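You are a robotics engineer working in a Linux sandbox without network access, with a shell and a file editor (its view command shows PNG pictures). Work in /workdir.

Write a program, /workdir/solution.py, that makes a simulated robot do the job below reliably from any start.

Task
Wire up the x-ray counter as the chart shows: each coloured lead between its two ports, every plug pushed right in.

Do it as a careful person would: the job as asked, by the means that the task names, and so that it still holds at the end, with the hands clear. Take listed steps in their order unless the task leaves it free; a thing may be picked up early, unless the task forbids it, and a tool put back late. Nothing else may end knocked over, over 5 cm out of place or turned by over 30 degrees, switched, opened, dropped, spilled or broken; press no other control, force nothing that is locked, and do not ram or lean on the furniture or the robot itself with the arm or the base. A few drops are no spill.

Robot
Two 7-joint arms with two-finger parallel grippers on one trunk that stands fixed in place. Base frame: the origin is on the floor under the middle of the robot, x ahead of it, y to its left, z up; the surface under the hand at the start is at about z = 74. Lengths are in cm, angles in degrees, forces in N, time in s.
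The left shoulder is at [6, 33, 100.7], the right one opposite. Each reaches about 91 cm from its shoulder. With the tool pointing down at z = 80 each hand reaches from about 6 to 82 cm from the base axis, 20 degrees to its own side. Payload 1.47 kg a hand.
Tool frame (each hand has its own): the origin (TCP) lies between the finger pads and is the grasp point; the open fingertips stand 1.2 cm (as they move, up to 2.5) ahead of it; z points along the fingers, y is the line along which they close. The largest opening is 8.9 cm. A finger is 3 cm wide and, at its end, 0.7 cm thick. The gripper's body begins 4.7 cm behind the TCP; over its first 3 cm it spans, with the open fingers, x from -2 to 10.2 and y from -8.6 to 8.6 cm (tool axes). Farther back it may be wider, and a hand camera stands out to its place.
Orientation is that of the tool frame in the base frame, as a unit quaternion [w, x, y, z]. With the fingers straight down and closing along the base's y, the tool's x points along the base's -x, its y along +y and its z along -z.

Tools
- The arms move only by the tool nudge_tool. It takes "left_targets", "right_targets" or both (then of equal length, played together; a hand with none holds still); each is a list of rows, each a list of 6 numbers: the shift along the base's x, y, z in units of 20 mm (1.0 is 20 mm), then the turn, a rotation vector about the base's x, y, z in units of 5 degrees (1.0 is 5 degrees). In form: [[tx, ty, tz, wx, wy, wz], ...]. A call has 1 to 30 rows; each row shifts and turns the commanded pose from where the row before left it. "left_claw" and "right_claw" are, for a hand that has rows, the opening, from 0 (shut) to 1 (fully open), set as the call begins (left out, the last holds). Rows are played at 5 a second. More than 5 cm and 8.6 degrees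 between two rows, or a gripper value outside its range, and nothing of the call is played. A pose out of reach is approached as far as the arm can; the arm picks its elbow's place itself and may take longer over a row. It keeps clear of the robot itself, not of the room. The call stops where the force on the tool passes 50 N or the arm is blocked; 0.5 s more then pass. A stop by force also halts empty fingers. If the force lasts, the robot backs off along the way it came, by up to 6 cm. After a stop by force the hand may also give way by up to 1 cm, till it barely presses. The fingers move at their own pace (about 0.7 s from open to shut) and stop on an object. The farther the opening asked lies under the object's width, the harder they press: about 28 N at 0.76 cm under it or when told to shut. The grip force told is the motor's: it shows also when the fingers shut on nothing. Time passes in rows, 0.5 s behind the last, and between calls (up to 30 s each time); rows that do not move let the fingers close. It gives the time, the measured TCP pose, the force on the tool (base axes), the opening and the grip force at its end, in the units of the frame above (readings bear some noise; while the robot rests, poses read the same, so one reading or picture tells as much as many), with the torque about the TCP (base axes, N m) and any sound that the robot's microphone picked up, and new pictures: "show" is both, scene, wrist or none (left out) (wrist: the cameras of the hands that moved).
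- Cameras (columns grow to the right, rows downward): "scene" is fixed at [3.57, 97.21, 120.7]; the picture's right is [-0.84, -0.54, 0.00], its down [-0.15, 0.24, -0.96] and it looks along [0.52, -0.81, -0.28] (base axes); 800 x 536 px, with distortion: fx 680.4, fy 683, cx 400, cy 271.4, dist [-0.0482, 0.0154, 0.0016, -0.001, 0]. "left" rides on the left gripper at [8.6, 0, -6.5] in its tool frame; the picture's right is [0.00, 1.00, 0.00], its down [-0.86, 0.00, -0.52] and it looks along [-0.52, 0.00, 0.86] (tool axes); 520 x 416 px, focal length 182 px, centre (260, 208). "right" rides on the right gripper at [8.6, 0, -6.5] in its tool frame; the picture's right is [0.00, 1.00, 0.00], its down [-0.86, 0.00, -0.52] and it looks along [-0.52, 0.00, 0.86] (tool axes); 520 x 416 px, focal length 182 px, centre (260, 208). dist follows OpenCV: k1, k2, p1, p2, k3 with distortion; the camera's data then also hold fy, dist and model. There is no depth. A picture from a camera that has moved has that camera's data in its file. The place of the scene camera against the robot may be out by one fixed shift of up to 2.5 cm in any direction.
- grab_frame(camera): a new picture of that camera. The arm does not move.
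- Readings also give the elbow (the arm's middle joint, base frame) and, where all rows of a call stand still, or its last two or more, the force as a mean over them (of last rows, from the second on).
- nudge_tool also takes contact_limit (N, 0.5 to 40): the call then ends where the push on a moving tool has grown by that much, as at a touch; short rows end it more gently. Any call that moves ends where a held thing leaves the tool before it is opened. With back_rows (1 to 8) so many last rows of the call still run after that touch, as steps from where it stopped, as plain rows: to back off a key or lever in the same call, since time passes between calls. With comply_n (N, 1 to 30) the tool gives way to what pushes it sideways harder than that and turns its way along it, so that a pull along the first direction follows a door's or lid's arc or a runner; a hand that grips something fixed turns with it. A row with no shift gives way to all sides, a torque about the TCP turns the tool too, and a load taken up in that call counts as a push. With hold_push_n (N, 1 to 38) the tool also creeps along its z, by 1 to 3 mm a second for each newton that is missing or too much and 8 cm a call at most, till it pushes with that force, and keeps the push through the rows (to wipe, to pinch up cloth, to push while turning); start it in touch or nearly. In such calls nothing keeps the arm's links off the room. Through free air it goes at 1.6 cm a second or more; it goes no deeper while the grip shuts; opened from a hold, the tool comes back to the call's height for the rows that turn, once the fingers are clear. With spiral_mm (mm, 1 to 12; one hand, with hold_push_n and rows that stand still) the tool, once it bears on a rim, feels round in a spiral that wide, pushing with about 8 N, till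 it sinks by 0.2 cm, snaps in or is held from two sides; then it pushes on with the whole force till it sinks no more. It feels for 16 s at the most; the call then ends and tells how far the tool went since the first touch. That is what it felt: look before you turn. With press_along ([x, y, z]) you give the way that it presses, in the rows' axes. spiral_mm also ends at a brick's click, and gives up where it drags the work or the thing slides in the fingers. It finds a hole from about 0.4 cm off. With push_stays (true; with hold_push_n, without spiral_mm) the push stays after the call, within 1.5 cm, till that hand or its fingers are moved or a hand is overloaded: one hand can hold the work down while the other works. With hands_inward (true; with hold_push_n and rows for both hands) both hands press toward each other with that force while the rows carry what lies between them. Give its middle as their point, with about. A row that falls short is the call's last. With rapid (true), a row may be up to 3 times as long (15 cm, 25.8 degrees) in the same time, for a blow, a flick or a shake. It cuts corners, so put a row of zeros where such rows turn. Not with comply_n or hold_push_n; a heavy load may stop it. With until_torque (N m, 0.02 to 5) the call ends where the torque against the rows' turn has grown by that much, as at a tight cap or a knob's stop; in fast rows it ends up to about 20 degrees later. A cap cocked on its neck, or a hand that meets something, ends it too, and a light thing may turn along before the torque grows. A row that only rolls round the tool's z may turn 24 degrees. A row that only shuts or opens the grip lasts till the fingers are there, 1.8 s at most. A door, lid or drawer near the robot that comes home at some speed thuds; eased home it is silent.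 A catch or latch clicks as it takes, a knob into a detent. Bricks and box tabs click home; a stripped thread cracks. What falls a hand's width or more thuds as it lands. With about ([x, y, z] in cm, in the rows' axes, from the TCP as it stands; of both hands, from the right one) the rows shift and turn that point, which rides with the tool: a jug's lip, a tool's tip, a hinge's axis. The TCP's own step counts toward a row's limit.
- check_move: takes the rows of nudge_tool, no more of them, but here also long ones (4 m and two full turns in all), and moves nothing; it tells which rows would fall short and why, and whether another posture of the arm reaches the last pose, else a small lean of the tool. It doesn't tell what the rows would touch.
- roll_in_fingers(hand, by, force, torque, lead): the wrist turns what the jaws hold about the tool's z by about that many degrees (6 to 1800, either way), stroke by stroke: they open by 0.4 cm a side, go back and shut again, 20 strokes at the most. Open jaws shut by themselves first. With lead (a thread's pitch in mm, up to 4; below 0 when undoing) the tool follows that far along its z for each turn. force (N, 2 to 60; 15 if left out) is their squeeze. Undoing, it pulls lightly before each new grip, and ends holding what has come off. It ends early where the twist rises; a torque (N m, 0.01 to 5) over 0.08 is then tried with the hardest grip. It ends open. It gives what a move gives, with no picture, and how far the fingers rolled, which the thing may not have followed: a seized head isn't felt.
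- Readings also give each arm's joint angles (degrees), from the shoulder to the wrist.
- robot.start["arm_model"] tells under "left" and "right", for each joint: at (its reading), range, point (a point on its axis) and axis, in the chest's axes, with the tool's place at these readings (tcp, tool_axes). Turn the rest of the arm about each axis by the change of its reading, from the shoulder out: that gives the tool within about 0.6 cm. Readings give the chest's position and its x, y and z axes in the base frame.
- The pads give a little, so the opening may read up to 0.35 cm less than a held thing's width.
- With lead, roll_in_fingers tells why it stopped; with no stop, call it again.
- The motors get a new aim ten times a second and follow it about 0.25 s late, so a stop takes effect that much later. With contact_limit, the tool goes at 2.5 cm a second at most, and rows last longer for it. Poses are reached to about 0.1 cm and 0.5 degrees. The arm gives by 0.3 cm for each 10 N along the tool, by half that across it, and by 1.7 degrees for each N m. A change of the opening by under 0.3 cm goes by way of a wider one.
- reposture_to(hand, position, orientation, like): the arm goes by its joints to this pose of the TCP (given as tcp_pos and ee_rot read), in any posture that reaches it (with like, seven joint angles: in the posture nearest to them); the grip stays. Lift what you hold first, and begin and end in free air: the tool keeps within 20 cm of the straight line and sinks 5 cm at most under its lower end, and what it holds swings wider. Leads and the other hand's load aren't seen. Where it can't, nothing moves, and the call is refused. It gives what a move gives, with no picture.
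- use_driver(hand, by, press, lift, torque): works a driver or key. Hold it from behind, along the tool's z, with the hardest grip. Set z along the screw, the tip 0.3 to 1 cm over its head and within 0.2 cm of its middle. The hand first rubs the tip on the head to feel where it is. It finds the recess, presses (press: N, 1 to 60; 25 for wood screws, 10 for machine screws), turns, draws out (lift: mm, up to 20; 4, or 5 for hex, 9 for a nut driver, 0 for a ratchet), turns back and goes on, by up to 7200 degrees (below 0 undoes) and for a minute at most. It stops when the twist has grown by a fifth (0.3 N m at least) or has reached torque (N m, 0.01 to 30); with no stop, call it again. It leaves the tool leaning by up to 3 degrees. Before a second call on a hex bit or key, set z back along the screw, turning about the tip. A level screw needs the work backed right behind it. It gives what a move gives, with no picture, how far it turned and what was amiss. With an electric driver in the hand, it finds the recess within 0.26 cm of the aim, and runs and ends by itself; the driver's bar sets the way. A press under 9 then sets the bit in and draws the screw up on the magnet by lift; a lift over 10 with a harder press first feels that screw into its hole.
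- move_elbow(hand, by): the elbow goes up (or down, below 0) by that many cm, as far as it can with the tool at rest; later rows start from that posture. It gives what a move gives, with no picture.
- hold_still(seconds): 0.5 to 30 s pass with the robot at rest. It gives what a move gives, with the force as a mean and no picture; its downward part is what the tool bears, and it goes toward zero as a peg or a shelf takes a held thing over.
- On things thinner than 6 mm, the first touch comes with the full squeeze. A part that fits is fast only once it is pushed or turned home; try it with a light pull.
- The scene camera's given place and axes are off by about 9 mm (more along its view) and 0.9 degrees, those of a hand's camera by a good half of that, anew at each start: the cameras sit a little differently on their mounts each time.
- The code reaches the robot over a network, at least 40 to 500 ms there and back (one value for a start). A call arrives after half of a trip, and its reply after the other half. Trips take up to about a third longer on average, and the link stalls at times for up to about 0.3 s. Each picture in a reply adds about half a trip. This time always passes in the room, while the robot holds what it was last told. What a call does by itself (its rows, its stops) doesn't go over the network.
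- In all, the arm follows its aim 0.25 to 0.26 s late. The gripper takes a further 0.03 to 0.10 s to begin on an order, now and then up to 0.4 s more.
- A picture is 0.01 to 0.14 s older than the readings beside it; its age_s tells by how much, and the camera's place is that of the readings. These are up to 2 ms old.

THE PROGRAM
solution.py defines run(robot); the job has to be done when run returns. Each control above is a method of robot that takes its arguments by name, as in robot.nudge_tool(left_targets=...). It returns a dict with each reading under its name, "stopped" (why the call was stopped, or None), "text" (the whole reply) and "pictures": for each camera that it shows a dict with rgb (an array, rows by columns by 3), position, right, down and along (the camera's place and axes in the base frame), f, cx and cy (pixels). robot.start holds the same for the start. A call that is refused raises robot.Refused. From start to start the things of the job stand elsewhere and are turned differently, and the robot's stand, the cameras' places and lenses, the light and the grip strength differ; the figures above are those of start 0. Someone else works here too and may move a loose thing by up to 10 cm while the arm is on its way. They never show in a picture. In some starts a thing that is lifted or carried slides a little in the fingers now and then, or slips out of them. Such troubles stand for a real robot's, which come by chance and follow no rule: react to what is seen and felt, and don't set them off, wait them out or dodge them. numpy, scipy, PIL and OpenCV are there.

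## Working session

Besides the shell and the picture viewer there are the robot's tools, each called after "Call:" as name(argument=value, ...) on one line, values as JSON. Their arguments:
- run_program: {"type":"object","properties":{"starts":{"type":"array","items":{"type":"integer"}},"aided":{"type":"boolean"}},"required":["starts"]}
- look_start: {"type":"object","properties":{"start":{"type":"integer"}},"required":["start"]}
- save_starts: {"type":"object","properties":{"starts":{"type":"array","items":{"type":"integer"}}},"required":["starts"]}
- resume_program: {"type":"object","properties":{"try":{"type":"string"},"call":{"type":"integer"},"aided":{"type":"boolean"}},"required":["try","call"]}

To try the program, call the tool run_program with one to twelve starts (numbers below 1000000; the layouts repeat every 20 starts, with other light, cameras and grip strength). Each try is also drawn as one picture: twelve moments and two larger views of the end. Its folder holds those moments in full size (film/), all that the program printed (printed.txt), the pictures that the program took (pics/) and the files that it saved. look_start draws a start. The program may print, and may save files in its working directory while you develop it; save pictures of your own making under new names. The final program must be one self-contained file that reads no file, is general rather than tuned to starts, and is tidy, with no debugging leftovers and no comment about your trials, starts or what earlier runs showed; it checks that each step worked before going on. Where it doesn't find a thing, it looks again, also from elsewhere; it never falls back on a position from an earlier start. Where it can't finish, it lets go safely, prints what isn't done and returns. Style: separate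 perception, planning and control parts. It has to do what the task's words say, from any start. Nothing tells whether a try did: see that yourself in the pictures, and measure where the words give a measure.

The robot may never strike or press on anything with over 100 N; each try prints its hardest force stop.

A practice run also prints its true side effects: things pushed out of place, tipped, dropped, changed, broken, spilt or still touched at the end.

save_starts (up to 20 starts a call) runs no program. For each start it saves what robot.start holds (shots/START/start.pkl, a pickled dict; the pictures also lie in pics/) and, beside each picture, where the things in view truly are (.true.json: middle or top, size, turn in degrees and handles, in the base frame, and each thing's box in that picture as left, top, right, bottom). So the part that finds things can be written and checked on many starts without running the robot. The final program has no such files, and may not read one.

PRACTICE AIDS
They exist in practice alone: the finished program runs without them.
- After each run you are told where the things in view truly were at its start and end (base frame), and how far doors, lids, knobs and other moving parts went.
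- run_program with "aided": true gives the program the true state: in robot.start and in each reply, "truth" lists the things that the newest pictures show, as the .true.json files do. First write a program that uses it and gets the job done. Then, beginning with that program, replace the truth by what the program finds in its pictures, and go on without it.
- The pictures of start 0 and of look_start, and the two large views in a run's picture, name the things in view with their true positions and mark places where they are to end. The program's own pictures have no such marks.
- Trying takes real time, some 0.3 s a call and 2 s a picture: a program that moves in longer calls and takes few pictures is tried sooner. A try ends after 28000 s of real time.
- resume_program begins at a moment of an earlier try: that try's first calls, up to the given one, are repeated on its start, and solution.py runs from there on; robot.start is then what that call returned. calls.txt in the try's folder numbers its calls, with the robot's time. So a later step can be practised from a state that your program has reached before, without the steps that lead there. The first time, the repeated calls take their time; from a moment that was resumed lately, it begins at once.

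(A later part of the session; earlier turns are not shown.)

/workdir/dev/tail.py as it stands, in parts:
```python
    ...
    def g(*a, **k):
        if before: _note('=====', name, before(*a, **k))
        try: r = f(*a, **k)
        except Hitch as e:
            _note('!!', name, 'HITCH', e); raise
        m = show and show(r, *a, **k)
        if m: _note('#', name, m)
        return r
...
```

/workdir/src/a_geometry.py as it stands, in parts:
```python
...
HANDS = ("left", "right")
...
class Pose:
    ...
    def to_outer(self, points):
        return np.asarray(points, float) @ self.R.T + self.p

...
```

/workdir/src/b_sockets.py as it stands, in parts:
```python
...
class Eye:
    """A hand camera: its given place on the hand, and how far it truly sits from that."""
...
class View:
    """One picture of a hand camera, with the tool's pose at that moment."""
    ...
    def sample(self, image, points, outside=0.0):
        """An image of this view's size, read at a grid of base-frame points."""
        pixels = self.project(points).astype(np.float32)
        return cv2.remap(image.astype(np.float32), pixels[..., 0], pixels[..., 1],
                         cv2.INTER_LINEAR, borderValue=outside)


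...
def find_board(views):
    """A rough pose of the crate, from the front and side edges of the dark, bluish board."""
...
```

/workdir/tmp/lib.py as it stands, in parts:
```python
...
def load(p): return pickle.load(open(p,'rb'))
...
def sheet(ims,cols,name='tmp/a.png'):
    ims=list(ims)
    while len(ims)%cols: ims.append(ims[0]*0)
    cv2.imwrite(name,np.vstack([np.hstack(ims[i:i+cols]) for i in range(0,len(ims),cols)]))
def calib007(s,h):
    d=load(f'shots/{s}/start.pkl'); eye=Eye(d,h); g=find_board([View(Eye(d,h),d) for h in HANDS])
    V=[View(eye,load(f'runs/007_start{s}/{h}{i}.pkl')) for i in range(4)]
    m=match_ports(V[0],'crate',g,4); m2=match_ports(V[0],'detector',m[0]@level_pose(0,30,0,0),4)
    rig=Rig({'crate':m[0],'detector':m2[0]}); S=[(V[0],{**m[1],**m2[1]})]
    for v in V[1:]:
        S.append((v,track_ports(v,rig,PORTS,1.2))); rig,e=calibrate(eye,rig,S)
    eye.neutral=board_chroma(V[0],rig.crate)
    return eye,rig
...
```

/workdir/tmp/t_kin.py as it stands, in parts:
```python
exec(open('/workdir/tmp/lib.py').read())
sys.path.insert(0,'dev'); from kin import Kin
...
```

```bash
cd /workdir && for r in 008_start3 008_start9 009_start0 009_start1 009_start7 009_start8; do echo == $r; awk '/=====.*green/{f=1} f' runs/$r/log.txt | grep "find_loose_plugs green\|=====" | cut -c1-80 | uniq | grep -v "recover\|search" | awk '{k=substr($0,1,34); if(k!=p) print; p=k}' | head -24; done; grep -n "PIC\|=====" runs/009_start0/log.txt | awk '/green AMP/{c++} c==2' | head -8 | cut -c1-110
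```

```text
== 008_start3
===== green -1 AMPLIFIER IN
# find_loose_plugs green (-17.18,-22.33,0.70) y-90 p0.0 0.92
===== blue -1 AMPLIFIER OUT
===== yellow -1 COUNTER IN
===== red -1 HV SUPPLY OUT
# find_loose_plugs green (-16.42,40.62,0.70) y94 p0.0 0.81
===== red -1 HV SUPPLY OUT
===== red 1 DETECTOR HV
# find_loose_plugs green (-16.37,40.58,0.70) y94 p0.0 0.90
===== red 1 DETECTOR HV
# find_loose_plugs green (-16.37,40.56,0.70) y94 p0.0 0.90
===== green 1 DETECTOR SIGNAL
# find_loose_plugs green (-16.37,40.54,0.70) y94 p0.0 0.94
# find_loose_plugs green (-2.06,33.23,0.70) y14 p0.0 0.87
===== green 1 DETECTOR SIGNAL
# find_loose_plugs green (-2.09,33.19,0.70) y14 p0.0 0.92
# find_loose_plugs green (-3.18,34.71,0.70) y19 p0.0 0.88
== 008_start9
===== green -1 AMPLIFIER IN
# find_loose_plugs green (-17.12,-22.34,0.70) y-90 p0.0 0.91
# find_loose_plugs green (-17.29,39.55,0.70) y91 p0.0 0.90
===== blue -1 AMPLIFIER OUT
# find_loose_plugs green (-17.35,39.66,0.70) y91 p0.0 0.86
===== yellow -1 COUNTER IN
# find_loose_plugs green (-17.25,39.52,0.70) y91 p0.0 0.89
===== yellow -1 COUNTER IN
# find_loose_plugs green (-17.21,39.58,0.70) y90 p0.0 0.87
===== red -1 HV SUPPLY OUT
# find_loose_plugs green (-17.24,39.55,0.70) y90 p0.0 0.87
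===== red -1 HV SUPPLY OUT
# find_loose_plugs green (-17.24,39.54,0.70) y91 p0.0 0.89
===== red 1 DETECTOR HV
# find_loose_plugs green (-17.15,39.53,0.70) y91 p0.0 0.89
===== green 1 DETECTOR SIGNAL
# find_loose_plugs green (-17.19,39.40,0.70) y90 p0.0 0.94
# find_loose_plugs green (-3.17,34.97,0.70) y21 p0.0 0.89
===== green 1 DETECTOR SIGNAL
# find_loose_plugs green (-3.24,34.93,0.70) y20 p0.0 0.93
# find_loose_plugs green (-2.84,35.13,0.70) y21 p0.0 0.89
== 009_start0
===== connect green AMPLIFIER IN right y-22.3
# find_loose_plugs green (-17.15,-22.25,0.70) y-90 p0.0
# find_loose_plugs green (-11.76,1.33,0.70) y1 p0.0
===== connect blue AMPLIFIER OUT right y-13.6
# find_loose_plugs green (-11.74,1.29,0.70) y-6 p0.0
===== connect blue AMPLIFIER OUT right y-13.6
# find_loose_plugs green (-11.72,1.26,0.70) y-6 p0.0
===== connect blue AMPLIFIER OUT right y-13.6
# find_loose_plugs green (-11.75,1.32,0.70) y-6 p0.0
===== connect blue AMPLIFIER OUT right y-13.6
# find_loose_plugs green (-11.75,1.27,0.70) y-6 p0.0
===== connect green AMPLIFIER IN right y1.3
# find_loose_plugs green (-11.70,1.33,0.70) y0 p0.0
===== connect red HV SUPPLY OUT right y11.4
===== connect red DETECTOR HV left y50.4
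===== press_home DETECTOR HV
===== connect green DETECTOR SIGNAL left y40.3
===== connect yellow COUNTER IN right y-12.5
# find_loose_plugs green (-28.06,-1.42,-0.10) y-169 p0.0
===== connect green DETECTOR SIGNAL left y-1.4
===== connect blue AMPLIFIER OUT right y-13.6
===== withdraw 
== 009_start1
===== connect green AMPLIFIER IN right y-22.2
# find_loose_plugs green (-17.13,-22.29,0.70) y-90 p0.0
===== connect blue AMPLIFIER OUT right y-13.5
===== connect red HV SUPPLY OUT right y11.5
# find_loose_plugs green (-17.49,39.37,0.70) y89 p0.0
===== connect red DETECTOR HV left y50.2
# find_loose_plugs green (-17.47,39.43,0.70) y89 p0.0
===== press_home DETECTOR HV
# find_loose_plugs green (-17.20,39.47,0.70) y89 p0.0
===== connect green DETECTOR SIGNAL left y39.5
# find_loose_plugs green (-17.27,39.49,0.70) y89 p0.0
# find_loose_plugs green (-17.25,39.46,0.70) y90 p0.0
===== connect yellow COUNTER IN right y-12.7
===== connect green DETECTOR SIGNAL left y39.4
# find_loose_plugs green (-17.24,39.50,0.70) y89 p0.0
# find_loose_plugs green (-17.22,39.48,0.70) y89 p0.0
===== connect green DETECTOR SIGNAL left y39.5
# find_loose_plugs green (-17.24,39.49,0.70) y89 p0.0
# find_loose_plugs green (-17.22,39.45,0.70) y90 p0.0
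===== connect green DETECTOR SIGNAL left y39.5
# find_loose_plugs green (-17.24,39.49,0.70) y89 p0.0
# find_loose_plugs green (-17.22,39.48,0.70) y90 p0.0
===== connect blue AMPLIFIER OUT right y-0.2
# find_loose_plugs green (-17.36,39.48,0.70) y91 p0.0
== 009_start7
===== connect green AMPLIFIER IN right y-22.4
# find_loose_plugs green (-16.95,-22.31,0.70) y-91 p0.0
# find_loose_plugs green (-7.13,-3.66,0.70) y17 p0.0
===== connect blue AMPLIFIER OUT right y-16.2
# find_loose_plugs green (-10.58,-3.00,0.70) y26 p0.0
===== connect blue AMPLIFIER OUT right y-16.0
# find_loose_plugs green (-10.37,-3.45,0.70) y25 p0.0
===== connect blue AMPLIFIER OUT right y-15.3
# find_loose_plugs green (-10.16,-3.54,0.70) y24 p0.0
===== connect blue AMPLIFIER OUT right y-15.7
# find_loose_plugs green (-10.05,-3.45,0.70) y24 p0.0
===== connect red HV SUPPLY OUT right y11.5
# find_loose_plugs green (-25.60,40.04,-0.10) y115 p0.0; (-9.75,-3.87,0.70) y23 
===== connect green AMPLIFIER IN left y-3.9
# find_loose_plugs green (-9.73,-3.93,0.70) y23 p0.0
# find_loose_plugs green (-26.30,39.85,-0.10) y118 p0.0
===== press_home ANALYSER IN
# find_loose_plugs green (-26.35,39.86,-0.10) y119 p0.0
===== press_home ANALYSER OUT
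# find_loose_plugs green (-26.69,39.57,-0.10) y123 p0.0
===== press_home AMPLIFIER IN
# find_loose_plugs green (-27.22,39.38,-0.10) y127 p0.0
===== connect red DETECTOR HV left y50.1
# find_loose_plugs green (-27.08,39.35,-0.10) y126 p0.0
== 009_start8
===== connect green AMPLIFIER IN right y-22.2
# find_loose_plugs green (-17.11,-22.26,0.70) y-90 p0.0
===== connect blue AMPLIFIER OUT right y-14.1
===== connect yellow COUNTER IN right y-16.1
===== connect red HV SUPPLY OUT right y11.3
# find_loose_plugs green (-25.66,40.28,-0.10) y114 p0.0
===== connect red DETECTOR HV left y54.8
# find_loose_plugs green (-25.60,40.27,-0.10) y113 p0.0
===== connect green DETECTOR SIGNAL left y40.3
# find_loose_plugs green (-25.64,40.29,-0.10) y112 p0.0
===== connect green DETECTOR SIGNAL left y40.3
# find_loose_plugs green (-25.62,40.25,-0.10) y112 p0.0
===== connect green DETECTOR SIGNAL left y40.2
# find_loose_plugs green (-25.61,40.28,-0.10) y112 p0.0
===== connect green DETECTOR SIGNAL left y40.3
# find_loose_plugs green (-25.62,40.27,-0.10) y112 p0.0
===== connect green DETECTOR SIGNAL left y40.3
# find_loose_plugs green (-25.63,40.25,-0.10) y112 p0.0
===== connect green DETECTOR SIGNAL left y40.3
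# find_loose_plugs green (-25.61,40.28,-0.10) y112 p0.0
===== connect green DETECTOR SIGNAL left y40.3
# find_loose_plugs green (-25.62,40.27,-0.10) y112 p0.0
===== connect green DETECTOR SIGNAL left y40.3
# find_loose_plugs green (-25.61,40.27,-0.10) y112 p0.0
248:===== connect green AMPLIFIER IN right y1.3
249:  101 t 328.7 r n 9 p[-5.23 -1.37 11.32] a[-4.7 -0.1 -0. ] F[ 0.3  0.3 -0.2] w2.48 g0 ey-28  PIC 101 
251:  102 t 331.5 r n 6 p[-4.68 -9.8  11.17] a[ 1.7 -0.1  0. ] F[-0. -0.  0.] w2.48 g0 ey-31  PIC 102 
254:  103 t 335.4 r n10 p[-13.51   1.38   6.15] a[ 2.6  6.3 -0. ] F[ 0.1  0.4 -0.1] w2.48 g0 ey-29  PIC 103 
262:  109 t 347.5 r n10 p[-5.69 -2.16  7.16] a[ 1.7 16.1  0.3] F[-0.1  0.2 -0.6] w1.39 g28 ey-29  PIC 109 
273:  117 t 363.9 r n 7 p[-6.64 -0.67 21.08] a[  1.4 -10.   -0.3] F[-0.6 -0.   0.2] w2.47 g0 ey-30  PIC 117 
279:===== connect red HV SUPPLY OUT right y11.4
280:  118 t 369.9 r n16 p[-11.67   4.55  11.16] a[-87.2   0.2  -0. ] F[ 0.   0.  -0.4] w2.47 g0 ey-29  PIC 118
```

View /workdir/runs/009_start0/film.png

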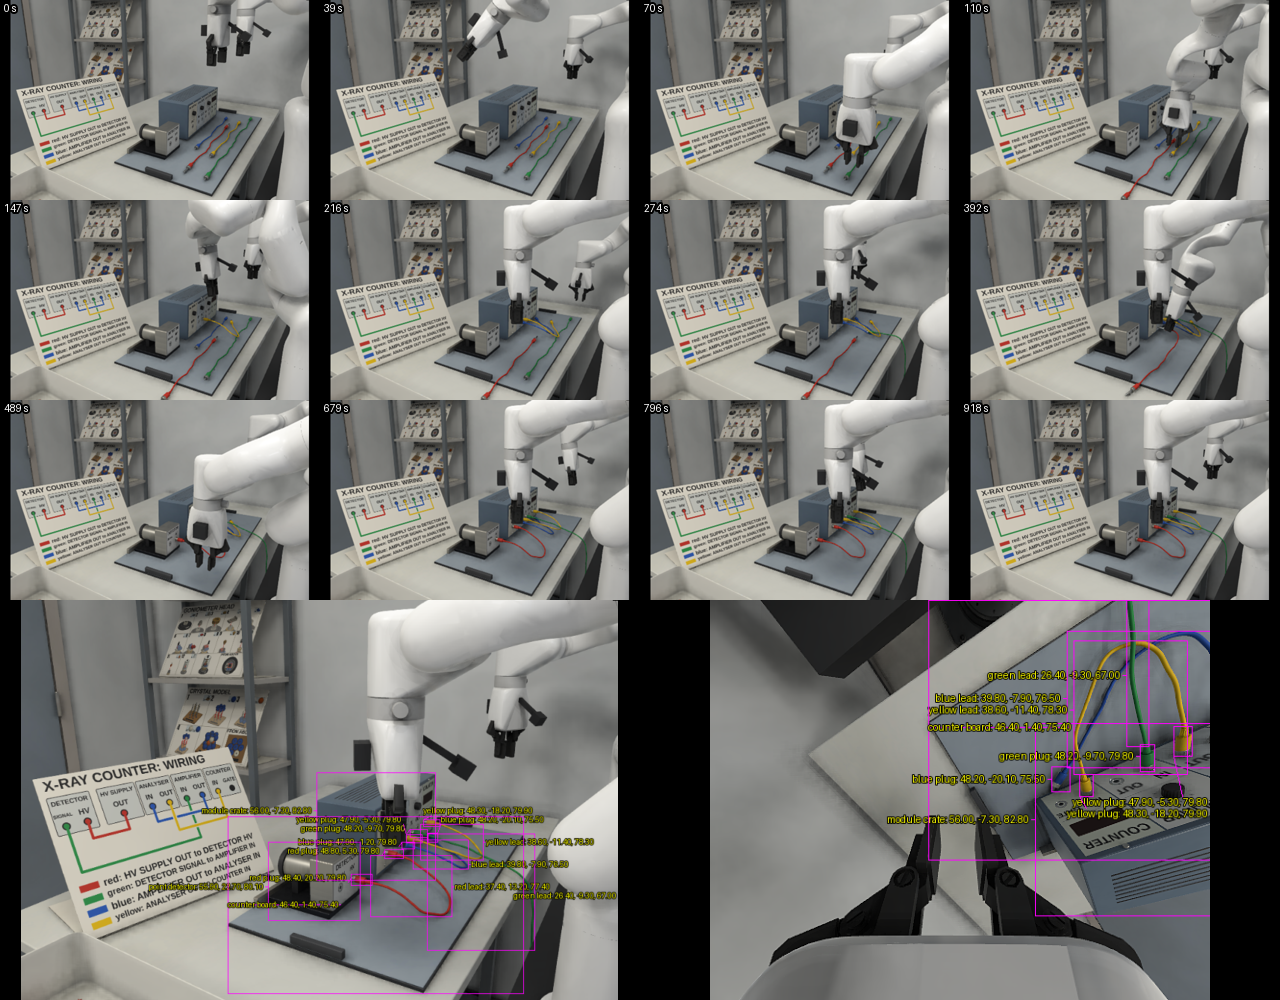

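```bash
cd /workdir && grep -n "left the tool" runs/009_start*/log.txt | cut -c1-260; echo; grep -n -B8 -A14 "left the tool" runs/009_start5/log.txt | grep -v fit_plug | head -40 | cut -c1-200; echo; grep -n -A22 "FAULT drop" runs/009_start7/log.txt | grep -v "fit_plug\|plug_gap" | cut -c1-170
```

```text
runs/009_start5/log.txt:503:  237 t 605.0 r n 4 p[ -3.88 -12.71   4.7 ] a[-45.3  24.2  12.3] F[-0.6  0.1 -0.6] w0.00 g23 ey-31   ['stopped in row 3 (right hand): the held thing left the tool; the commanded pose is now the measured one']
runs/009_start5/log.txt:504:!! pick_up HITCH the right hand was stopped: stopped in row 3 (right hand): the held thing left the tool; the commanded pose is now the measured one
runs/009_start5/log.txt:505:!! connect HITCH the right hand was stopped: stopped in row 3 (right hand): the held thing left the tool; the commanded pose is now the measured one

495-  232 t 595.2 r n16 p[ -3.82 -12.88   6.12] a[-45.6  23.9  11.9] F[-0.1 -0.  -0.3] w1.99 g0 ey-31  PIC 232 
498-# plan_grasp open 2.0 sb 3.20 h 2.63 tilt 24.0 bite 0.28 roll 12 cost 2.09
499-  233 t 599.1 r n 4 p[ -3.91 -12.68   4.56] a[-45.2  23.9  11.9] F[-0.2 -0.1 -0.1] w1.99 g0 ey-31   
500-  234 t 600.3 r n 3 p[ -3.66 -12.61   4.59] a[-45.3  23.9  11.9] F[-0.2 -0.3  0.4] w1.99 g0 ey-31   
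501-  235 t 602.4 r n 7 p[ -3.56 -12.47   3.3 ] a[-45.3  24.2  12.3] F[-0.1  0.1 -0. ] w1.99 g0 ey-31 {'contact_limit': 4.0}  
502-  236 t 603.7 r n 2 p[ -3.57 -12.47   3.31] a[-45.3  24.2  12.3] F[0.  0.2 0.1] w1.16 g28 ey-31   
503:  237 t 605.0 r n 4 p[ -3.88 -12.71   4.7 ] a[-45.3  24.2  12.3] F[-0.6  0.1 -0.6] w0.00 g23 ey-31   ['stopped in row 3 (right hand): the held thing left the tool; the commanded pose is now the me
504:!! pick_up HITCH the right hand was stopped: stopped in row 3 (right hand): the held thing left the tool; the commanded pose is now the measured one
505:!! connect HITCH the right hand was stopped: stopped in row 3 (right hand): the held thing left the tool; the commanded pose is now the measured one
506-===== recover 
507-  238 t 606.4 r n 2 p[ -3.88 -12.72   4.68] a[-45.3  24.2  12.3] F[ 0.1  0.2 -0.5] w2.49 g0 ey-31   
508-  239 t 608.2 r n 5 p[ -3.99 -12.8   10.56] a[-45.3  24.2  12.3] F[-0.1 -0.2  0.1] w2.49 g0 ey-30   
509-  240 t 611.0 r n10 p[-10.3    0.35  20.88] a[ 0.2 22.1 -0. ] F[-0.1  0.1  0.1] w2.49 g0 ey-31  PIC 240 
510-# find_unit 4 [0.07 0.02 0.  ] 0.0
511-# port_shift DETECTOR SIGNAL [ 0.09 -0.01  0.  ]
512-  241 t 613.5 r n 8 p[ -6.78 -12.81  21.22] a[  0.1 -10.   -0.2] F[-0.1 -0.2  0.1] w2.49 g0 ey-31  PIC 241 
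513-# plug_gap blue y6 gap -0.06 agree 0.89 T[ 0.04  0.04 -0.02] tilt 90
514-# plug_gap yellow y2 gap 0.06 agree 0.90 T[-0.07  0.04 -0.02] tilt 90
515-# find_loose_plugs green (-17.10,-2.76,0.70) y-88 p0.0
516-# find_loose_plugs blue (-0.94,-14.98,0.70) y-41 p0.0
517-# find_loose_plugs yellow (-10.90,-13.34,0.70) y-76 p0.0
518-===== connect blue AMPLIFIER OUT right y-15.0
519-  242 t 618.4 r n 9 p[  2.87 -20.89  22.05] a[-41.2  -0.4  -0. ] F[ 0.1 -0.2  0.2] w2.49 g0 ey-32  PIC 242 

663:*** FAULT drop AMPLIFIER OUT
664-  324 t 913.0 r n 5 p[-12.   -15.87  10.59] a[-37.5  15.9   0.3] F[-0.3 -0.2 -0.2] w1.36 g28 ey-29   
665-  325 t 915.9 r n10 p[-5.47 -6.57 10.39] a[ 3.1 16.4 -0.3] F[ 0.4 -0.3 -0.1] w1.40 g28 ey-30   
666-  326 t 917.4 r n 2 p[-5.49 -6.58 10.37] a[ 3.1 16.4 -0.3] F[-0.  -0.  -0.1] w2.47 g0 ey-30   
667-  327 t 919.0 r n 2 p[-5.49 -6.57 10.37] a[ 3.1 16.4 -0.3] F[-0.2  0.  -0.3] w0.02 g22 ey-30   
668-!! connect HITCH injected drop
669-===== recover 
670-  328 t 920.5 r n 2 p[-5.49 -6.57 10.37] a[ 3.1 16.4 -0.3] F[ 0.1 -0.1  0.1] w2.47 g0 ey-30   
671-  329 t 922.8 r n 7 p[-10.54   0.07  21.12] a[ 2.9 21.9  0.5] F[-0.3 -0.2  0.2] w2.47 g0 ey-32  PIC 329 
672-# find_unit 2 [-0.03 -0.01  0.  ] 0.1
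673-# port_shift DETECTOR SIGNAL [ 0.07 -0.01  0.  ]
674-  330 t 925.4 r n 8 p[-6.37 -6.56 21.19] a[ 2.9 -9.9 -0.4] F[ 0.3 -0.3  0.3] w2.47 g0 ey-31  PIC 330 
678-===== search 
679-  331 t 928.1 r n 5 p[-6.73 -2.22 21.  ] a[  2.7 -10.    0.1] F[-0.2  0.5  0. ] w2.47 g0 ey-31  PIC 331 
684-# find_loose_plugs blue (-2.94,-10.40,0.70) y1 p0.0
685-===== connect blue AMPLIFIER OUT right y-10.4
```

```bash
cd /workdir && grep -n -A24 "FAULT weak ANALYSER OUT" runs/009_start0/log.txt | grep -v "find_loose" | cut -c1-190;  echo; grep -n -A20 "FAULT aim ANALYSER IN" runs/009_start7/log.txt | grep -v "find_loose" | cut -c1-250; echo;  grep -n -A8 "FAULT aim HV" runs/009_start0/log.txt | cut -c1-250; grep -n -B12 -A13 "press_home DETECTOR HV" runs/009_start1/log.txt | grep -v find_loose | cut -c1-200
```

```text
90:*** FAULT weak ANALYSER OUT
91-   42 t 141.1 l n12 p[-2.5   2.19  7.4 ] a[ 1.2 13.2  0.6] F[-2.6  0.3 -0.1] w1.39 g28 ey29 {'hold_push_n': 3.0}  
92-   43 t 142.4 l n 2 p[-2.2   2.21  7.45] a[ 1.2 13.2  0.6] F[-0.3 -0.1 -0.3] w2.46 g0 ey29   
93-   44 t 144.3 l n 6 p[-3.18  2.18 10.47] a[ 1.2 13.3  0.6] F[ 0.3  0.  -0.1] w2.46 g0 ey30   
94-   45 t 146.5 l n 7 p[-6.86  9.42 21.26] a[ 1.5 -9.6  0.1] F[-0.7  0.6  0.6] w2.46 g0 ey36  PIC 045 
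95-# plug_gap yellow y2 gap 0.09 agree 0.90 T[-0.03  0.09  0.13] tilt 88
100-===== connect blue ANALYSER IN left y22.7
101-   46 t 152.9 l n16 p[-7.69 29.64 11.32] a[91.1 -0.2  0. ] F[ 0.1  0.2 -0.1] w2.46 g0 ey41  PIC 046 
103-   47 t 155.5 l n 6 p[-17.08  29.58  11.3 ] a[91.1 -0.2  0. ] F[-0.   0.1  0.1] w2.46 g0 ey48  PIC 047 
104-# fit_plug blue flat=False (-6.01,22.79,0.70) y90 p0.9 [0.94 0.94] T[-0.05 -0.03  0.05] tilt 90
105-# fit_plug blue flat=True (-6.01,22.79,0.70) y90 p0.0 [0.94 0.94] T[-0.04 -0.03  0.03] tilt 90
106-# plan_grasp open 2.0 sb 2.60 h 2.35 tilt 16.0 bite 0.48 roll -5 cost -2.15
107-   48 t 159.2 l n10 p[-6.34 20.24  6.18] a[91.3 16.1 -5. ] F[ 0.3 -0.1  0.1] w2.00 g0 ey23  PIC 048 
108-# fit_plug blue flat=False (-6.01,22.79,0.70) y90 p0.6 [0.94 0.94 0.93] T[-0.04 -0.03  0.04] tilt 90
109-# fit_plug blue flat=True (-6.01,22.79,0.70) y90 p0.0 [0.94 0.94 0.93] T[-0.04 -0.03  0.03] tilt 90
110-# plan_grasp open 2.0 sb 2.60 h 2.35 tilt 16.0 bite 0.48 roll -5 cost -2.15
111-   49 t 161.6 l n 4 p[-6.43 20.13  4.25] a[91.3 16.1 -5. ] F[ 0.2  0.2 -0.1] w2.00 g0 ey22   
112-   50 t 163.7 l n 7 p[-6.29 20.16  3.12] a[91.3 15.7 -5.3] F[-0.1 -0.  -0. ] w2.00 g0 ey20 {'contact_limit': 4.0}  
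113-   51 t 165.0 l n 2 p[-6.29 20.16  3.12] a[91.3 15.7 -5.3] F[ 0.1 -0.   0.2] w1.39 g28 ey20   
114-   52 t 166.5 l n 4 p[-6.33 20.18  4.98] a[91.7 16.2 -5. ] F[-0.2 -0.3 -0.2] w1.39 g28 ey22   

127:*** FAULT aim ANALYSER IN
128-   62 t 193.4 l n 3 p[-4.22  6.3   7.9 ] a[ 3.2 16.  -0.3] F[0. 0. 0.] w1.39 g28 ey22   
129-   63 t 195.8 l n13 p[-3.58  6.32  7.95] a[ 2.5 15.8 -0.2] F[-0.3  0.1 -0.2] w1.39 g28 ey22 {'contact_limit': 4.0}  ['stopped in row 8 (left hand): TOUCH']
130-   64 t 201.2 l n 5 p[-3.01  6.24  8.28] a[ 2.6 13.9  0.7] F[-7.2 -0.   0.6] w1.35 g28 ey22 {'hold_push_n': 10.0, 'spiral_mm': 6.0}  ['the left tool went since the first touch: [0.54, -0.09, 0.41]', 'stopped in row 5 (left hand): it sank and bear
131-   65 t 204.4 l n12 p[-2.67  5.89  8.58] a[ 2.1 12.5  1.2] F[-18.4  -0.1   4.1] w1.35 g28 ey21 {'hold_push_n': 20.0}  
132-   66 t 206.2 l n 5 p[-2.76  5.96  8.53] a[ 2.  13.6  0.5] F[-7.5 -2.8  2.5] w1.35 g28 ey21   
133-   67 t 208.0 l n 5 p[-2.82  6.02  8.46] a[ 2.1 13.9  0.4] F[-2.7 -2.7  0.7] w1.35 g28 ey22   
134-   68 t 209.4 l n 2 p[-2.68  6.2   8.37] a[ 2.7 13.7  1. ] F[-0.5 -0.4  0.1] w2.50 g0 ey21   
135-   69 t 211.5 l n 6 p[-3.63  6.18 11.34] a[ 2.6 13.7  0.8] F[-0.   0.  -0.2] w2.50 g0 ey24   
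136-   70 t 213.7 l n 7 p[-6.68 11.64 21.28] a[ 2.8 -9.8 -0.3] F[-0.   0.1  0.3] w2.50 g0 ey29  PIC 070 
137-# plug_gap yellow y2 gap 0.12 agree 0.89 T[-0.09  0.06  0.08] tilt 89
142-===== press_home ANALYSER IN
143-   71 t 218.6 l n 8 p[-5.59  6.48  9.35] a[ 3.1 15.9  0.4] F[-0.2 -0.4 -0.1] w2.50 g0 ey24   
144-   72 t 221.4 l n10 p[-5.68  6.21  6.98] a[ 2.7 16.  -0. ] F[-0.3  0.   0.2] w2.50 g0 ey22 {'contact_limit': 4.0}  
145-   73 t 222.8 l n 3 p[-5.61  6.34  7.  ] a[ 2.7 16.  -0. ] F[0.2 0.  0. ] w2.50 g0 ey22   
146-   74 t 224.2 l n 2 p[-5.61  6.34  6.99] a[ 3.1 16.   0. ] F[-0.2  0.2 -0.1] w0.87 g0 ey22   
147-   75 t 225.8 l n 7 p[-5.49  6.41  6.97] a[ 2.5 16.  -0.1] F[-1.2  0.4  0. ] w0.87 g0 ey22 {'contact_limit': 4.0}  ['stopped in row 4 (left hand): TOUCH']

300:*** FAULT aim HV SUPPLY OUT
301-  128 t 395.1 r n 3 p[-6.33 12.81  6.83] a[ 1.5 15.9  0.1] F[ 0.2  0.2 -0.4] w1.39 g28 ey-24   
302-  129 t 397.3 r n27 p[-5.6  12.81  6.8 ] a[ 1.6 15.4 -0.1] F[-1.   0.8 -0.8] w1.39 g28 ey-24 {'contact_limit': 4.0}  ['stopped in row 7 (right hand): TOUCH']
303-  130 t 403.2 r n 5 p[-3.66 12.89  7.23] a[ 0.5 14.1 -1. ] F[-6.1 -1.3  0.4] w1.39 g28 ey-24 {'hold_push_n': 10.0, 'spiral_mm': 6.0}  ['the right tool went since the first touch: [1.9, 0.13, 0.43]', 'stopped in row 5 (right hand): it sank and bea
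304-  131 t 406.4 r n12 p[-2.47 12.93  7.29] a[ 0.7 12.7 -1.8] F[-15.   -4.7   0.3] w1.39 g28 ey-24 {'hold_push_n': 20.0}  ['heard: snap']
305-  132 t 408.1 r n 5 p[-2.47 12.9   7.28] a[ 0.8 12.8 -1.4] F[-8.2 -1.9 -3.4] w1.39 g28 ey-24   
306-  133 t 409.8 r n 5 p[-2.49 12.86  7.31] a[ 0.9 13.4 -1. ] F[-2.6  0.8 -5.5] w1.39 g28 ey-24   
307-  134 t 411.9 r n 2 p[-2.49 12.86  7.31] a[ 0.8 13.4 -1. ] F[-0.2  0.  -0.4] w2.49 g0 ey-24   
308-  135 t 413.8 r n 6 p[-3.37 12.93 10.53] a[ 0.3 14.  -1.2] F[ 0.2 -0.  -0. ] w2.49 g0 ey-25   
294-  131 t 394.7 l n 5 p[-3.9  27.69  7.26] a[ 0.1 14.8  0.6] F[-5.6  0.7  1.5] w1.36 g23 ey35 {'hold_push_n': 10.0, 'spiral_mm': 6.0}  ['the left tool went since the first touch: [1.47, 0.06, 0.19]'
295-  132 t 397.7 l n12 p[-2.68 27.64  7.2 ] a[-0.2 13.4  0.8] F[-14.1  -0.8  -2.3] w1.36 g23 ey31 {'hold_push_n': 20.0}  
296-  133 t 399.3 l n 5 p[-2.72 27.82  7.39] a[-0.2 13.9  0.5] F[ -2.2  -0.5 -13.4] w1.36 g23 ey33   
297-  134 t 400.9 l n 2 p[-2.73 27.83  7.43] a[-0.2 13.9  0.4] F[ 0.3 -0.4 -1.9] w2.47 g0 ey33   
298-  135 t 402.7 l n 6 p[-3.34 27.69 10.63] a[-0.1 14.6  0.1] F[-0.2 -0.  -0.1] w2.47 g0 ey40   
299-  136 t 404.7 l n 7 p[-6.54 22.32 21.11] a[ 0.2 -9.9  0.2] F[-0.6 -0.4  0.7] w2.47 g0 ey38  PIC 136 
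300-# plug_gap red y13 gap 0.03 agree 0.88 T[ 0.   -0.    0.01] tilt 90
301-# plug_gap blue y6 gap 0.03 agree 0.90 T[0.05 0.01 0.01] tilt 91
302-# plug_gap yellow y2 gap -0.0 agree 0.91 T[0.02 0.01 0.01] tilt 90
306:===== press_home DETECTOR HV
307-  137 t 409.3 l n 8 p[-5.65 27.67  9.61] a[ 0.8 15.8 -0.1] F[ 0.   0.1 -0.1] w2.47 g0 ey41   
308-  138 t 412.1 l n11 p[-5.69 27.67  7.01] a[ 0.3 16.2  0.2] F[-0.2 -0.2 -0.4] w2.47 g0 ey37 {'contact_limit': 4.0}  
309-  139 t 413.3 l n 2 p[-5.69 27.68  7.01] a[ 0.4 16.2  0.2] F[ 0.   0.5 -0.2] w0.84 g0 ey37   
310-  140 t 415.0 l n 7 p[-5.18 27.73  7.  ] a[ 0.4 16.2  0.2] F[-0.9  0.7  1.4] w0.84 g0 ey37 {'contact_limit': 4.0}  ['stopped in row 6 (left hand): TOUCH']
311-  141 t 418.0 l n12 p[-4.69 27.73  6.99] a[ 0.2 14.7  0.6] F[-20.7   1.7   4.7] w0.77 g0 ey36 {'hold_push_n': 22.0}  ['heard: snap']
312-  142 t 419.6 l n 5 p[-4.75 27.71  7.04] a[ 0.3 15.7  0.3] F[-3.2  1.1 -0.3] w0.84 g1 ey36   
313-  143 t 420.7 l n 2 p[-4.63 27.69  7.13] a[ 0.3 16.2  0.5] F[-0.7  0.2  0. ] w2.54 g0 ey36   
314-  144 t 422.6 l n 6 p[-5.65 27.72 10.08] a[ 0.3 16.2  0.5] F[ 0.1  0.4 -0.1] w2.54 g0 ey42   
315-  145 t 424.6 l n 7 p[-6.47 22.16 21.28] a[  0.6 -10.2  -0.2] F[-0.3 -0.   0.2] w2.54 g0 ey39  PIC 145 
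316-# plug_gap red y13 gap 0.02 agree 0.88 T[ 0.1  -0.    0.01] tilt 90
317-# plug_gap blue y6 gap 0.03 agree 0.88 T[0.05 0.01 0.01] tilt 91
318-# plug_gap yellow y2 gap -0.04 agree 0.90 T[0.02 0.01 0.01] tilt 90
```

```bash
cd /workdir && sed -n 80,92p runs/009_start0/log.txt | cut -c1-330; sed -n 147,155p runs/009_start7/log.txt | cut -c1-200; echo; grep -h -A3 "stopped in row.*TOUCH" runs/009_start[0178]/log.txt | grep -B1 "hold_push_n" | grep -v "^--" | cut -c1-135 | awk 'NR<=70'; grep -h "spiral" runs/009_start[018]/log.txt | cut -c120-420 | head -8
```

```text
   35 t 115.5 l n 2 p[-13.24  23.22   2.92] a[91.  16.  -0.1] F[ 0.2 -0.1  0.2] w1.39 g28 ey31   
   36 t 117.0 l n 4 p[-13.36  23.16   4.83] a[91.3 15.7  0.2] F[ 0.1 -0.  -0. ] w1.39 g28 ey31   
   37 t 119.0 l n 5 p[-13.43  23.16  10.58] a[91.3 15.7  0.2] F[-0.2 -0.2 -0.1] w1.39 g28 ey28   
   38 t 124.3 l n23 p[-5.63  2.18  7.23] a[ 1.7 16.1 -0.1] F[-0.1  0.2 -0.4] w1.39 g28 ey29  PIC 038 
        truth-believed [ 0.03  0.03 -0.08] tilt 89 believed pitch 0.1
# sits_as_gripped True d 0.08 0.04 2.0 px -1.0 agree 0.95
# port_shift ANALYSER OUT [-0.02 -0.01  0.  ]
   39 t 125.8 l n 3 p[-4.12  2.19  7.23] a[ 1.2 16.1 -0. ] F[ 0.1 -0.  -0.3] w1.39 g28 ey29   
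   40 t 128.3 l n13 p[-3.22  2.19  7.2 ] a[ 1.2 16.1 -0. ] F[ 0.  -0.6 -0.2] w1.39 g28 ey30 {'contact_limit': 4.0}  ['stopped in row 9 (left hand): TOUCH']
   41 t 138.0 l n 5 p[-2.52  2.19  7.38] a[ 1.3 13.4  0.4] F[-7.6  0.1  1.1] w1.39 g27 ey29 {'hold_push_n': 10.0, 'spiral_mm': 6.0}  ['the left tool went since the first touch: [0.61, 0.06, 0.18]', 'heard: snap', 'stopped in row 5 (left hand): it sank and bears again, or is held from two sides; the commanded pose is now the meas
*** FAULT weak ANALYSER OUT
   42 t 141.1 l n12 p[-2.5   2.19  7.4 ] a[ 1.2 13.2  0.6] F[-2.6  0.3 -0.1] w1.39 g28 ey29 {'hold_push_n': 3.0}  
   43 t 142.4 l n 2 p[-2.2   2.21  7.45] a[ 1.2 13.2  0.6] F[-0.3 -0.1 -0.3] w2.46 g0 ey29   
   75 t 225.8 l n 7 p[-5.49  6.41  6.97] a[ 2.5 16.  -0.1] F[-1.2  0.4  0. ] w0.87 g0 ey22 {'contact_limit': 4.0}  ['stopped in row 4 (left hand): TOUCH']
   76 t 229.1 l n12 p[-4.79  6.37  6.99] a[ 1.9 14.5  0.7] F[-17.7  -0.   -1.8] w0.87 g0 ey22 {'hold_push_n': 22.0}  ['heard: snap']
   77 t 230.9 l n 5 p[-4.84  6.43  6.99] a[ 2.2 15.4  0.3] F[-7.8 -1.2 -3.3] w0.87 g1 ey22   
   78 t 232.7 l n 5 p[-4.88  6.4   7.02] a[ 2.4 15.8  0.1] F[-3.4 -0.3 -1.6] w0.94 g0 ey22   
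   79 t 234.1 l n 2 p[-4.73  6.39  7.24] a[ 2.4 16.3 -0.2] F[-0.3 -0.2 -0.3] w2.51 g0 ey22   
   80 t 236.1 l n 6 p[-5.68  6.38 10.21] a[ 2.4 16.3 -0.2] F[-0.   0.2  0.2] w2.51 g0 ey25   
   81 t 238.3 l n 7 p[-6.68 11.6  21.29] a[  2.9 -10.4   0.1] F[-0.3  0.2  0.1] w2.51 g0 ey29  PIC 081 
# plug_gap yellow y2 gap 0.15 agree 0.89 T[-0.09  0.06 -0.02] tilt 89
# find_loose_plugs red (-11.05,11.31,0.70) y-93 p0.0

   40 t 128.3 l n13 p[-3.22  2.19  7.2 ] a[ 1.2 16.1 -0. ] F[ 0.  -0.6 -0.2] w1.39 g28 ey30 {'contact_limit': 4.0}  ['stopped in row 9 
   41 t 138.0 l n 5 p[-2.52  2.19  7.38] a[ 1.3 13.4  0.4] F[-7.6  0.1  1.1] w1.39 g27 ey29 {'hold_push_n': 10.0, 'spiral_mm': 6.0}  ['
*** FAULT weak ANALYSER OUT
   42 t 141.1 l n12 p[-2.5   2.19  7.4 ] a[ 1.2 13.2  0.6] F[-2.6  0.3 -0.1] w1.39 g28 ey29 {'hold_push_n': 3.0}  
   59 t 182.2 l n13 p[-3.61  6.29  7.9 ] a[ 1.6 15.7 -0.2] F[-0.8 -0.7  0.3] w1.39 g28 ey21 {'contact_limit': 4.0}  ['stopped in row 7 
   60 t 193.0 l n 5 p[-2.88  6.27  7.44] a[ 1.1 14.8  0.2] F[-7.5  0.4  0.3] w1.39 g28 ey20 {'hold_push_n': 10.0, 'spiral_mm': 6.0}  ['
   61 t 196.1 l n12 p[-2.02  6.28  7.46] a[ 0.7 13.2  0.8] F[-16.3   3.    0.4] w1.36 g27 ey19 {'hold_push_n': 20.0}  ['heard: snap']
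  111 t 351.7 r n13 p[-3.21 -2.13  7.15] a[ 1.5 15.8 -0.1] F[ 1.3  0.  -1.5] w1.39 g28 ey-28 {'contact_limit': 4.0}  ['stopped in row 1
  112 t 354.8 r n12 p[-2.5  -2.11  7.25] a[ 1.8 14.2 -0.7] F[-16.5  -0.2   0.6] w1.39 g28 ey-28 {'hold_push_n': 20.0}  ['heard: snap']
  129 t 397.3 r n27 p[-5.6  12.81  6.8 ] a[ 1.6 15.4 -0.1] F[-1.   0.8 -0.8] w1.39 g28 ey-24 {'contact_limit': 4.0}  ['stopped in row 7
  130 t 403.2 r n 5 p[-3.66 12.89  7.23] a[ 0.5 14.1 -1. ] F[-6.1 -1.3  0.4] w1.39 g28 ey-24 {'hold_push_n': 10.0, 'spiral_mm': 6.0}  [
  131 t 406.4 r n12 p[-2.47 12.93  7.29] a[ 0.7 12.7 -1.8] F[-15.   -4.7   0.3] w1.39 g28 ey-24 {'hold_push_n': 20.0}  ['heard: snap']
*** FAULT weak DETECTOR HV
  150 t 456.6 l n12 p[-4.21 27.7   7.23] a[ 1.4 15.9 -0.2] F[-2.4 -0.1 -2.3] w1.35 g28 ey37 {'hold_push_n': 3.0}  
  157 t 471.8 l n 7 p[-5.55 27.72  6.9 ] a[ 1.5 16.2 -0.1] F[-2.   0.   0.6] w1.33 g15 ey37 {'contact_limit': 4.0}  ['stopped in row 3 
  158 t 475.0 l n12 p[-2.53 27.69  7.38] a[ 1.1 14.9  0.1] F[-10.6  -1.1  -1.7] w1.33 g15 ey35 {'hold_push_n': 22.0}  ['heard: snap']
  194 t 594.3 r n14 p[ -3.28 -10.64   7.22] a[ 1.4 16.2  0.1] F[ 1.2  0.2 -0.5] w1.39 g28 ey-31 {'contact_limit': 4.0}  ['stopped in ro
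  195 t 604.8 r n 5 p[ -2.59 -10.7    7.38] a[ 2.6 14.9 -1.2] F[-7.6  0.1  0.4] w1.39 g27 ey-31 {'hold_push_n': 10.0, 'spiral_mm': 6.0}
*** FAULT weak COUNTER IN
  196 t 607.9 r n12 p[ -2.57 -10.67   7.39] a[ 2.6 14.6 -1.1] F[-2.8  0.7 -0.9] w1.39 g28 ey-31 {'hold_push_n': 3.0}  
   40 t 123.2 l n13 p[-3.31  2.15  7.32] a[ 0.2 15.9 -0. ] F[ 0.5 -0.3  0. ] w1.37 g23 ey27 {'contact_limit': 4.0}  ['stopped in row 9 
   41 t 134.8 l n 5 p[-2.51  2.19  7.3 ] a[ 0.1 14.3  0.7] F[-7.5 -0.3  0.5] w1.40 g23 ey27 {'hold_push_n': 10.0, 'spiral_mm': 6.0}  ['
   42 t 137.8 l n12 p[-2.34  2.09  7.32] a[-0.4 12.7  1.2] F[-18.4   4.7   2.4] w1.40 g23 ey27 {'hold_push_n': 20.0}  
   58 t 177.8 l n14 p[-3.35  6.33  7.26] a[ 0.5 16.   0. ] F[0.1 1.2 0.1] w1.39 g23 ey17 {'contact_limit': 4.0}  ['stopped in row 9 (le
   59 t 186.1 l n 5 p[-2.49  6.23  7.36] a[ 0.2 13.3  2.6] F[-7.5  0.9  0.3] w1.39 g23 ey16 {'hold_push_n': 10.0, 'spiral_mm': 6.0}  ['
   60 t 189.1 l n12 p[-2.36  6.2   7.27] a[-0.  11.7  3.3] F[-19.    3.6   2.1] w1.39 g23 ey16 {'hold_push_n': 20.0}  
   77 t 231.5 r n13 p[-3.26 -2.18  7.16] a[ 0.6 15.6  0. ] F[ 1.1  0.  -0.7] w1.39 g23 ey-28 {'contact_limit': 4.0}  ['stopped in row 1
   78 t 234.5 r n12 p[-2.49 -2.13  7.2 ] a[ 0.6 14.4 -0.8] F[-17.   -1.7   2.3] w1.39 g23 ey-27 {'hold_push_n': 20.0}  ['heard: snap']
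  112 t 344.2 r n26 p[-4.33 12.78  7.27] a[ 0.3 15.9 -0.2] F[2.3 0.9 0. ] w1.35 g23 ey-20 {'contact_limit': 4.0}  ['stopped in row 15 (
  113 t 347.2 r n12 p[-2.51 12.79  7.4 ] a[ 0.9 14.2 -0.9] F[-12.   -2.1  -2.4] w1.42 g23 ey-20 {'hold_push_n': 20.0}  ['heard: snap']
  130 t 391.4 l n26 p[-5.43 27.67  7.08] a[ 0.3 16.2  0.2] F[-1.2 -0.7  0.4] w1.36 g23 ey37 {'contact_limit': 4.0}  ['stopped in row 8 
  131 t 394.7 l n 5 p[-3.9  27.69  7.26] a[ 0.1 14.8  0.6] F[-5.6  0.7  1.5] w1.36 g23 ey35 {'hold_push_n': 10.0, 'spiral_mm': 6.0}  ['
  132 t 397.7 l n12 p[-2.68 27.64  7.2 ] a[-0.2 13.4  0.8] F[-14.1  -0.8  -2.3] w1.36 g23 ey31 {'hold_push_n': 20.0}  
  140 t 415.0 l n 7 p[-5.18 27.73  7.  ] a[ 0.4 16.2  0.2] F[-0.9  0.7  1.4] w0.84 g0 ey37 {'contact_limit': 4.0}  ['stopped in row 6 (
  141 t 418.0 l n12 p[-4.69 27.73  6.99] a[ 0.2 14.7  0.6] F[-20.7   1.7   4.7] w0.77 g0 ey36 {'hold_push_n': 22.0}  ['heard: snap']
  163 t 472.0 r n13 p[ -3.22 -10.68   7.21] a[ 0.5 16.   0.2] F[ 1.1 -0.7  0.2] w1.32 g23 ey-31 {'contact_limit': 4.0}  ['stopped in ro
  164 t 484.7 r n 5 p[ -2.47 -10.79   7.23] a[ 0.5 15.7  3.7] F[-7.4  0.2  0.2] w1.39 g23 ey-31 {'hold_push_n': 10.0, 'spiral_mm': 6.0}
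  165 t 487.6 r n12 p[ -2.27 -10.82   7.26] a[ 0.9 14.2  3.5] F[-19.1  -0.6   4. ] w1.39 g22 ey-31 {'hold_push_n': 20.0}  
   43 t 137.9 l n13 p[-3.56  2.15  7.16] a[ 2.7 16.6 -0. ] F[-0.3 -0.5 -0.8] w1.38 g28 ey29 {'contact_limit': 4.0}  ['stopped in row 6 
   44 t 145.9 l n 5 p[-2.54  2.01  7.32] a[ 3.2 12.7  3. ] F[-7.6  0.6  0.8] w1.38 g28 ey29 {'hold_push_n': 10.0, 'spiral_mm': 6.0}  ['
*** FAULT weak ANALYSER OUT
   45 t 149.1 l n12 p[-2.54  2.    7.33] a[ 3.1 12.5  3. ] F[-3.5  0.7  0.8] w1.38 g28 ey29 {'hold_push_n': 3.0}  
   63 t 195.8 l n13 p[-3.58  6.32  7.95] a[ 2.5 15.8 -0.2] F[-0.3  0.1 -0.2] w1.39 g28 ey22 {'contact_limit': 4.0}  ['stopped in row 8 
   64 t 201.2 l n 5 p[-3.01  6.24  8.28] a[ 2.6 13.9  0.7] F[-7.2 -0.   0.6] w1.35 g28 ey22 {'hold_push_n': 10.0, 'spiral_mm': 6.0}  ['
   65 t 204.4 l n12 p[-2.67  5.89  8.58] a[ 2.1 12.5  1.2] F[-18.4  -0.1   4.1] w1.35 g28 ey21 {'hold_push_n': 20.0}  
   75 t 225.8 l n 7 p[-5.49  6.41  6.97] a[ 2.5 16.  -0.1] F[-1.2  0.4  0. ] w0.87 g0 ey22 {'contact_limit': 4.0}  ['stopped in row 4 (
   76 t 229.1 l n12 p[-4.79  6.37  6.99] a[ 1.9 14.5  0.7] F[-17.7  -0.   -1.8] w0.87 g0 ey22 {'hold_push_n': 22.0}  ['heard: snap']
  167 t 468.8 r n27 p[-5.5  12.72  6.69] a[ 2.9 15.8  0.2] F[-0.8  0.8  0. ] w1.34 g28 ey-24 {'contact_limit': 4.0}  ['stopped in row 7
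  168 t 475.0 r n 5 p[-3.59 12.7   7.22] a[ 4.1 15.3  0. ] F[-5.9 -0.3  0.5] w1.34 g28 ey-24 {'hold_push_n': 10.0, 'spiral_mm': 6.0}  [
  169 t 478.2 r n12 p[-2.41 12.71  7.28] a[ 4.3 13.7 -0.6] F[-14.9  -3.   -0.4] w1.41 g28 ey-24 {'hold_push_n': 20.0}  ['heard: snap']
  189 t 528.8 l n13 p[-3.55 -2.16  7.24] a[ 2.4 15.8  0.1] F[ 0.5 -0.7 -1.1] w1.40 g28 ey17 {'contact_limit': 4.0}  ['stopped in row 7 
  190 t 539.0 l n 5 p[-2.92 -2.02  7.24] a[ 2.2 15.9 -1. ] F[-7.5 -1.6  0.2] w1.40 g28 ey17 {'hold_push_n': 10.0, 'spiral_mm': 6.0}  ['
  191 t 542.2 l n12 p[-2.65 -2.16  7.27] a[ 1.6 14.2 -0.3] F[-18.1   2.9   1.3] w1.40 g28 ey17 {'hold_push_n': 20.0}  ['heard: snap']
*** FAULT weak DETECTOR HV
  243 t 677.6 l n12 p[-4.2  27.64  7.21] a[ 3.  15.3 -0.1] F[-2.3  1.  -1.5] w1.36 g28 ey46 {'hold_push_n': 3.0}  
  251 t 695.6 l n 6 p[-5.67 27.78  7.  ] a[ 2.5 16.  -0. ] F[ 2.1 -0.5 -0.7] w1.36 g15 ey47 {'contact_limit': 4.0}  ['stopped in row 4 
  252 t 698.8 l n12 p[-3.19 27.69  7.38] a[ 2.1 14.7  0.2] F[-11.3  -0.6  -2.5] w1.36 g16 ey47 {'hold_push_n': 22.0}  ['heard: snap']
*** FAULT weak COUNTER IN
  284 t 802.8 r n12 p[ -3.24 -10.63   7.21] a[ 2.8 15.6  0.2] F[-2.9 -2.  -1. ] w1.38 g28 ey-31 {'hold_push_n': 3.0}  
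  379 t1056.6 r n13 p[ -3.28 -10.67   7.18] a[ 3.1 15.6  0. ] F[-0.2  0.4 -1.1] w1.40 g28 ey-31 {'contact_limit': 4.0}  ['stopped in ro
  380 t1068.9 r n 5 p[ -2.6  -10.77   7.25] a[ 2.6 14.8  3.5] F[-7.7  0.8  1. ] w1.40 g28 ey-31 {'hold_push_n': 10.0, 'spiral_mm': 6.0}
  381 t1072.2 r n12 p[ -2.37 -10.76   7.2 ] a[ 2.9 13.1  3.1] F[-19.2  -1.4   4.3] w1.40 g28 ey-31 {'hold_push_n': 20.0}  
   40 t 137.5 l n14 p[-3.21  2.27  7.29] a[ 1.7 15.8 -0. ] F[-1.   0.5  0.8] w1.42 g28 ey31 {'contact_limit': 4.0}  ['stopped in row 11
   41 t 140.7 l n12 p[-2.43  2.12  7.39] a[ 1.2 14.1  0.5] F[-15.8   2.9  -1.5] w1.42 g28 ey31 {'hold_push_n': 20.0}  ['heard: snap']
   57 t 184.5 l n14 p[-3.38  6.4   7.32] a[ 1.9 16.2  0.1] F[ 0.5 -0.1 -0.4] w1.42 g28 ey20 {'contact_limit': 4.0}  ['stopped in row 10
   58 t 195.6 l n 5 p[-2.59  6.54  7.4 ] a[ 1.6 12.6 -3.2] F[-7.6 -1.1  0. ] w1.42 g28 ey20 {'hold_push_n': 10.0, 'spiral_mm': 6.0}  ['
   59 t 198.8 l n12 p[-2.36  6.45  7.32] a[ 1.3 11.1 -2.5] F[-18.4   2.3   1.5] w1.42 g28 ey20 {'hold_push_n': 20.0}  
   78 t 248.1 r n13 p[-3.21 -2.15  7.31] a[ 1.9 15.6  0.1] F[0.7 0.6 0.3] w1.40 g28 ey-28 {'contact_limit': 4.0}  ['stopped in row 9 (r
   79 t 261.5 r n 5 p[-2.45 -2.26  7.32] a[ 1.4 14.   3.6] F[-7.8  0.4  1.3] w1.40 g28 ey-29 {'hold_push_n': 10.0, 'spiral_mm': 6.0}  [
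   80 t 264.7 r n12 p[-2.26 -2.24  7.3 ] a[ 1.7 12.4  3.2] F[-19.   -2.7   4.1] w1.40 g28 ey-28 {'hold_push_n': 20.0}  
al_mm': 6.0}  ['the left tool went since the first touch: [0.61, 0.06, 0.18]', 'heard: snap', 'stopped in row 5 (left hand): it sank and bears again, or is held from two sides; the commanded pose is now the measured one']
al_mm': 6.0}  ['the left tool went since the first touch: [0.69, 0.02, -0.43]', 'stopped in row 5 (left hand): it sank and bears again, or is held from two sides; the commanded pose is now the measured one']
ral_mm': 6.0}  ['the right tool went since the first touch: [1.9, 0.13, 0.43]', 'stopped in row 5 (right hand): it sank and bears again, or is held from two sides; the commanded pose is now the measured one']
spiral_mm': 6.0}  ['the right tool went since the first touch: [0.59, -0.05, 0.19]', 'heard: snap', 'stopped in row 5 (right hand): it sank and bears again, or is held from two sides; the commanded pose is now the measured one']
al_mm': 6.0}  ['the left tool went since the first touch: [0.75, 0.05, -0.01]', 'heard: snap', 'stopped in row 5 (left hand): it sank and bears again, or is held from two sides; the commanded pose is now the measured one']
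al_mm': 6.0}  ['the left tool went since the first touch: [0.72, -0.08, 0.16]', 'heard: snap', 'stopped in row 5 (left hand): it sank and bears again, or is held from two sides; the commanded pose is now the measured one']
al_mm': 6.0}  ['the left tool went since the first touch: [1.47, 0.06, 0.19]', 'stopped in row 5 (left hand): it sank and bears again, or is held from two sides; the commanded pose is now the measured one']
spiral_mm': 6.0}  ['the right tool went since the first touch: [0.6, -0.15, 0.04]', 'heard: snap', 'stopped in row 5 (right hand): it sank and bears again, or is held from two sides; the commanded pose is now the measured one']
```

```bash
cd /workdir && cat > tmp/t_wall.py <<'E'
exec(open('/workdir/tmp/lib.py').read())
ims=[]
for s in (9,5,17,6,7,18):
    d=load(f'shots/{s}/start.pkl'); V=[View(Eye(d,h),d) for h in HANDS]; g=find_board(V)
    x,y=np.meshgrid(np.arange(-45,25,0.2),np.arange(-60,80,0.2),indexing='ij')
    P=g.to_outer(np.stack([x,y,0*x-0.8],-1))
    a=V[1].sample(V[1].rgb,P,(0,0,0)); b=V[0].sample(V[0].rgb,P,(0,0,0))
    im=np.where((y<8)[...,None],a,b)[::-1,::-1,::-1].astype(np.uint8).copy()
    for yy in (-46,-40,60,70): c=int((80-yy)/0.2); cv2.line(im,(c,0),(c,40),(0,0,255),1); cv2.line(im,(c,200),(c,230),(0,0,255),1)
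    for xx in (-25,-30): r=int((25-xx)/0.2); cv2.line(im,(300,r),(400,r),(0,0,255),1)
    cv2.putText(im,str(s),(5,20),0,0.7,(0,255,255),2); ims.append(im)
sheet(ims,2)
E
python tmp/t_wall.py
```

```text
(no output)
```

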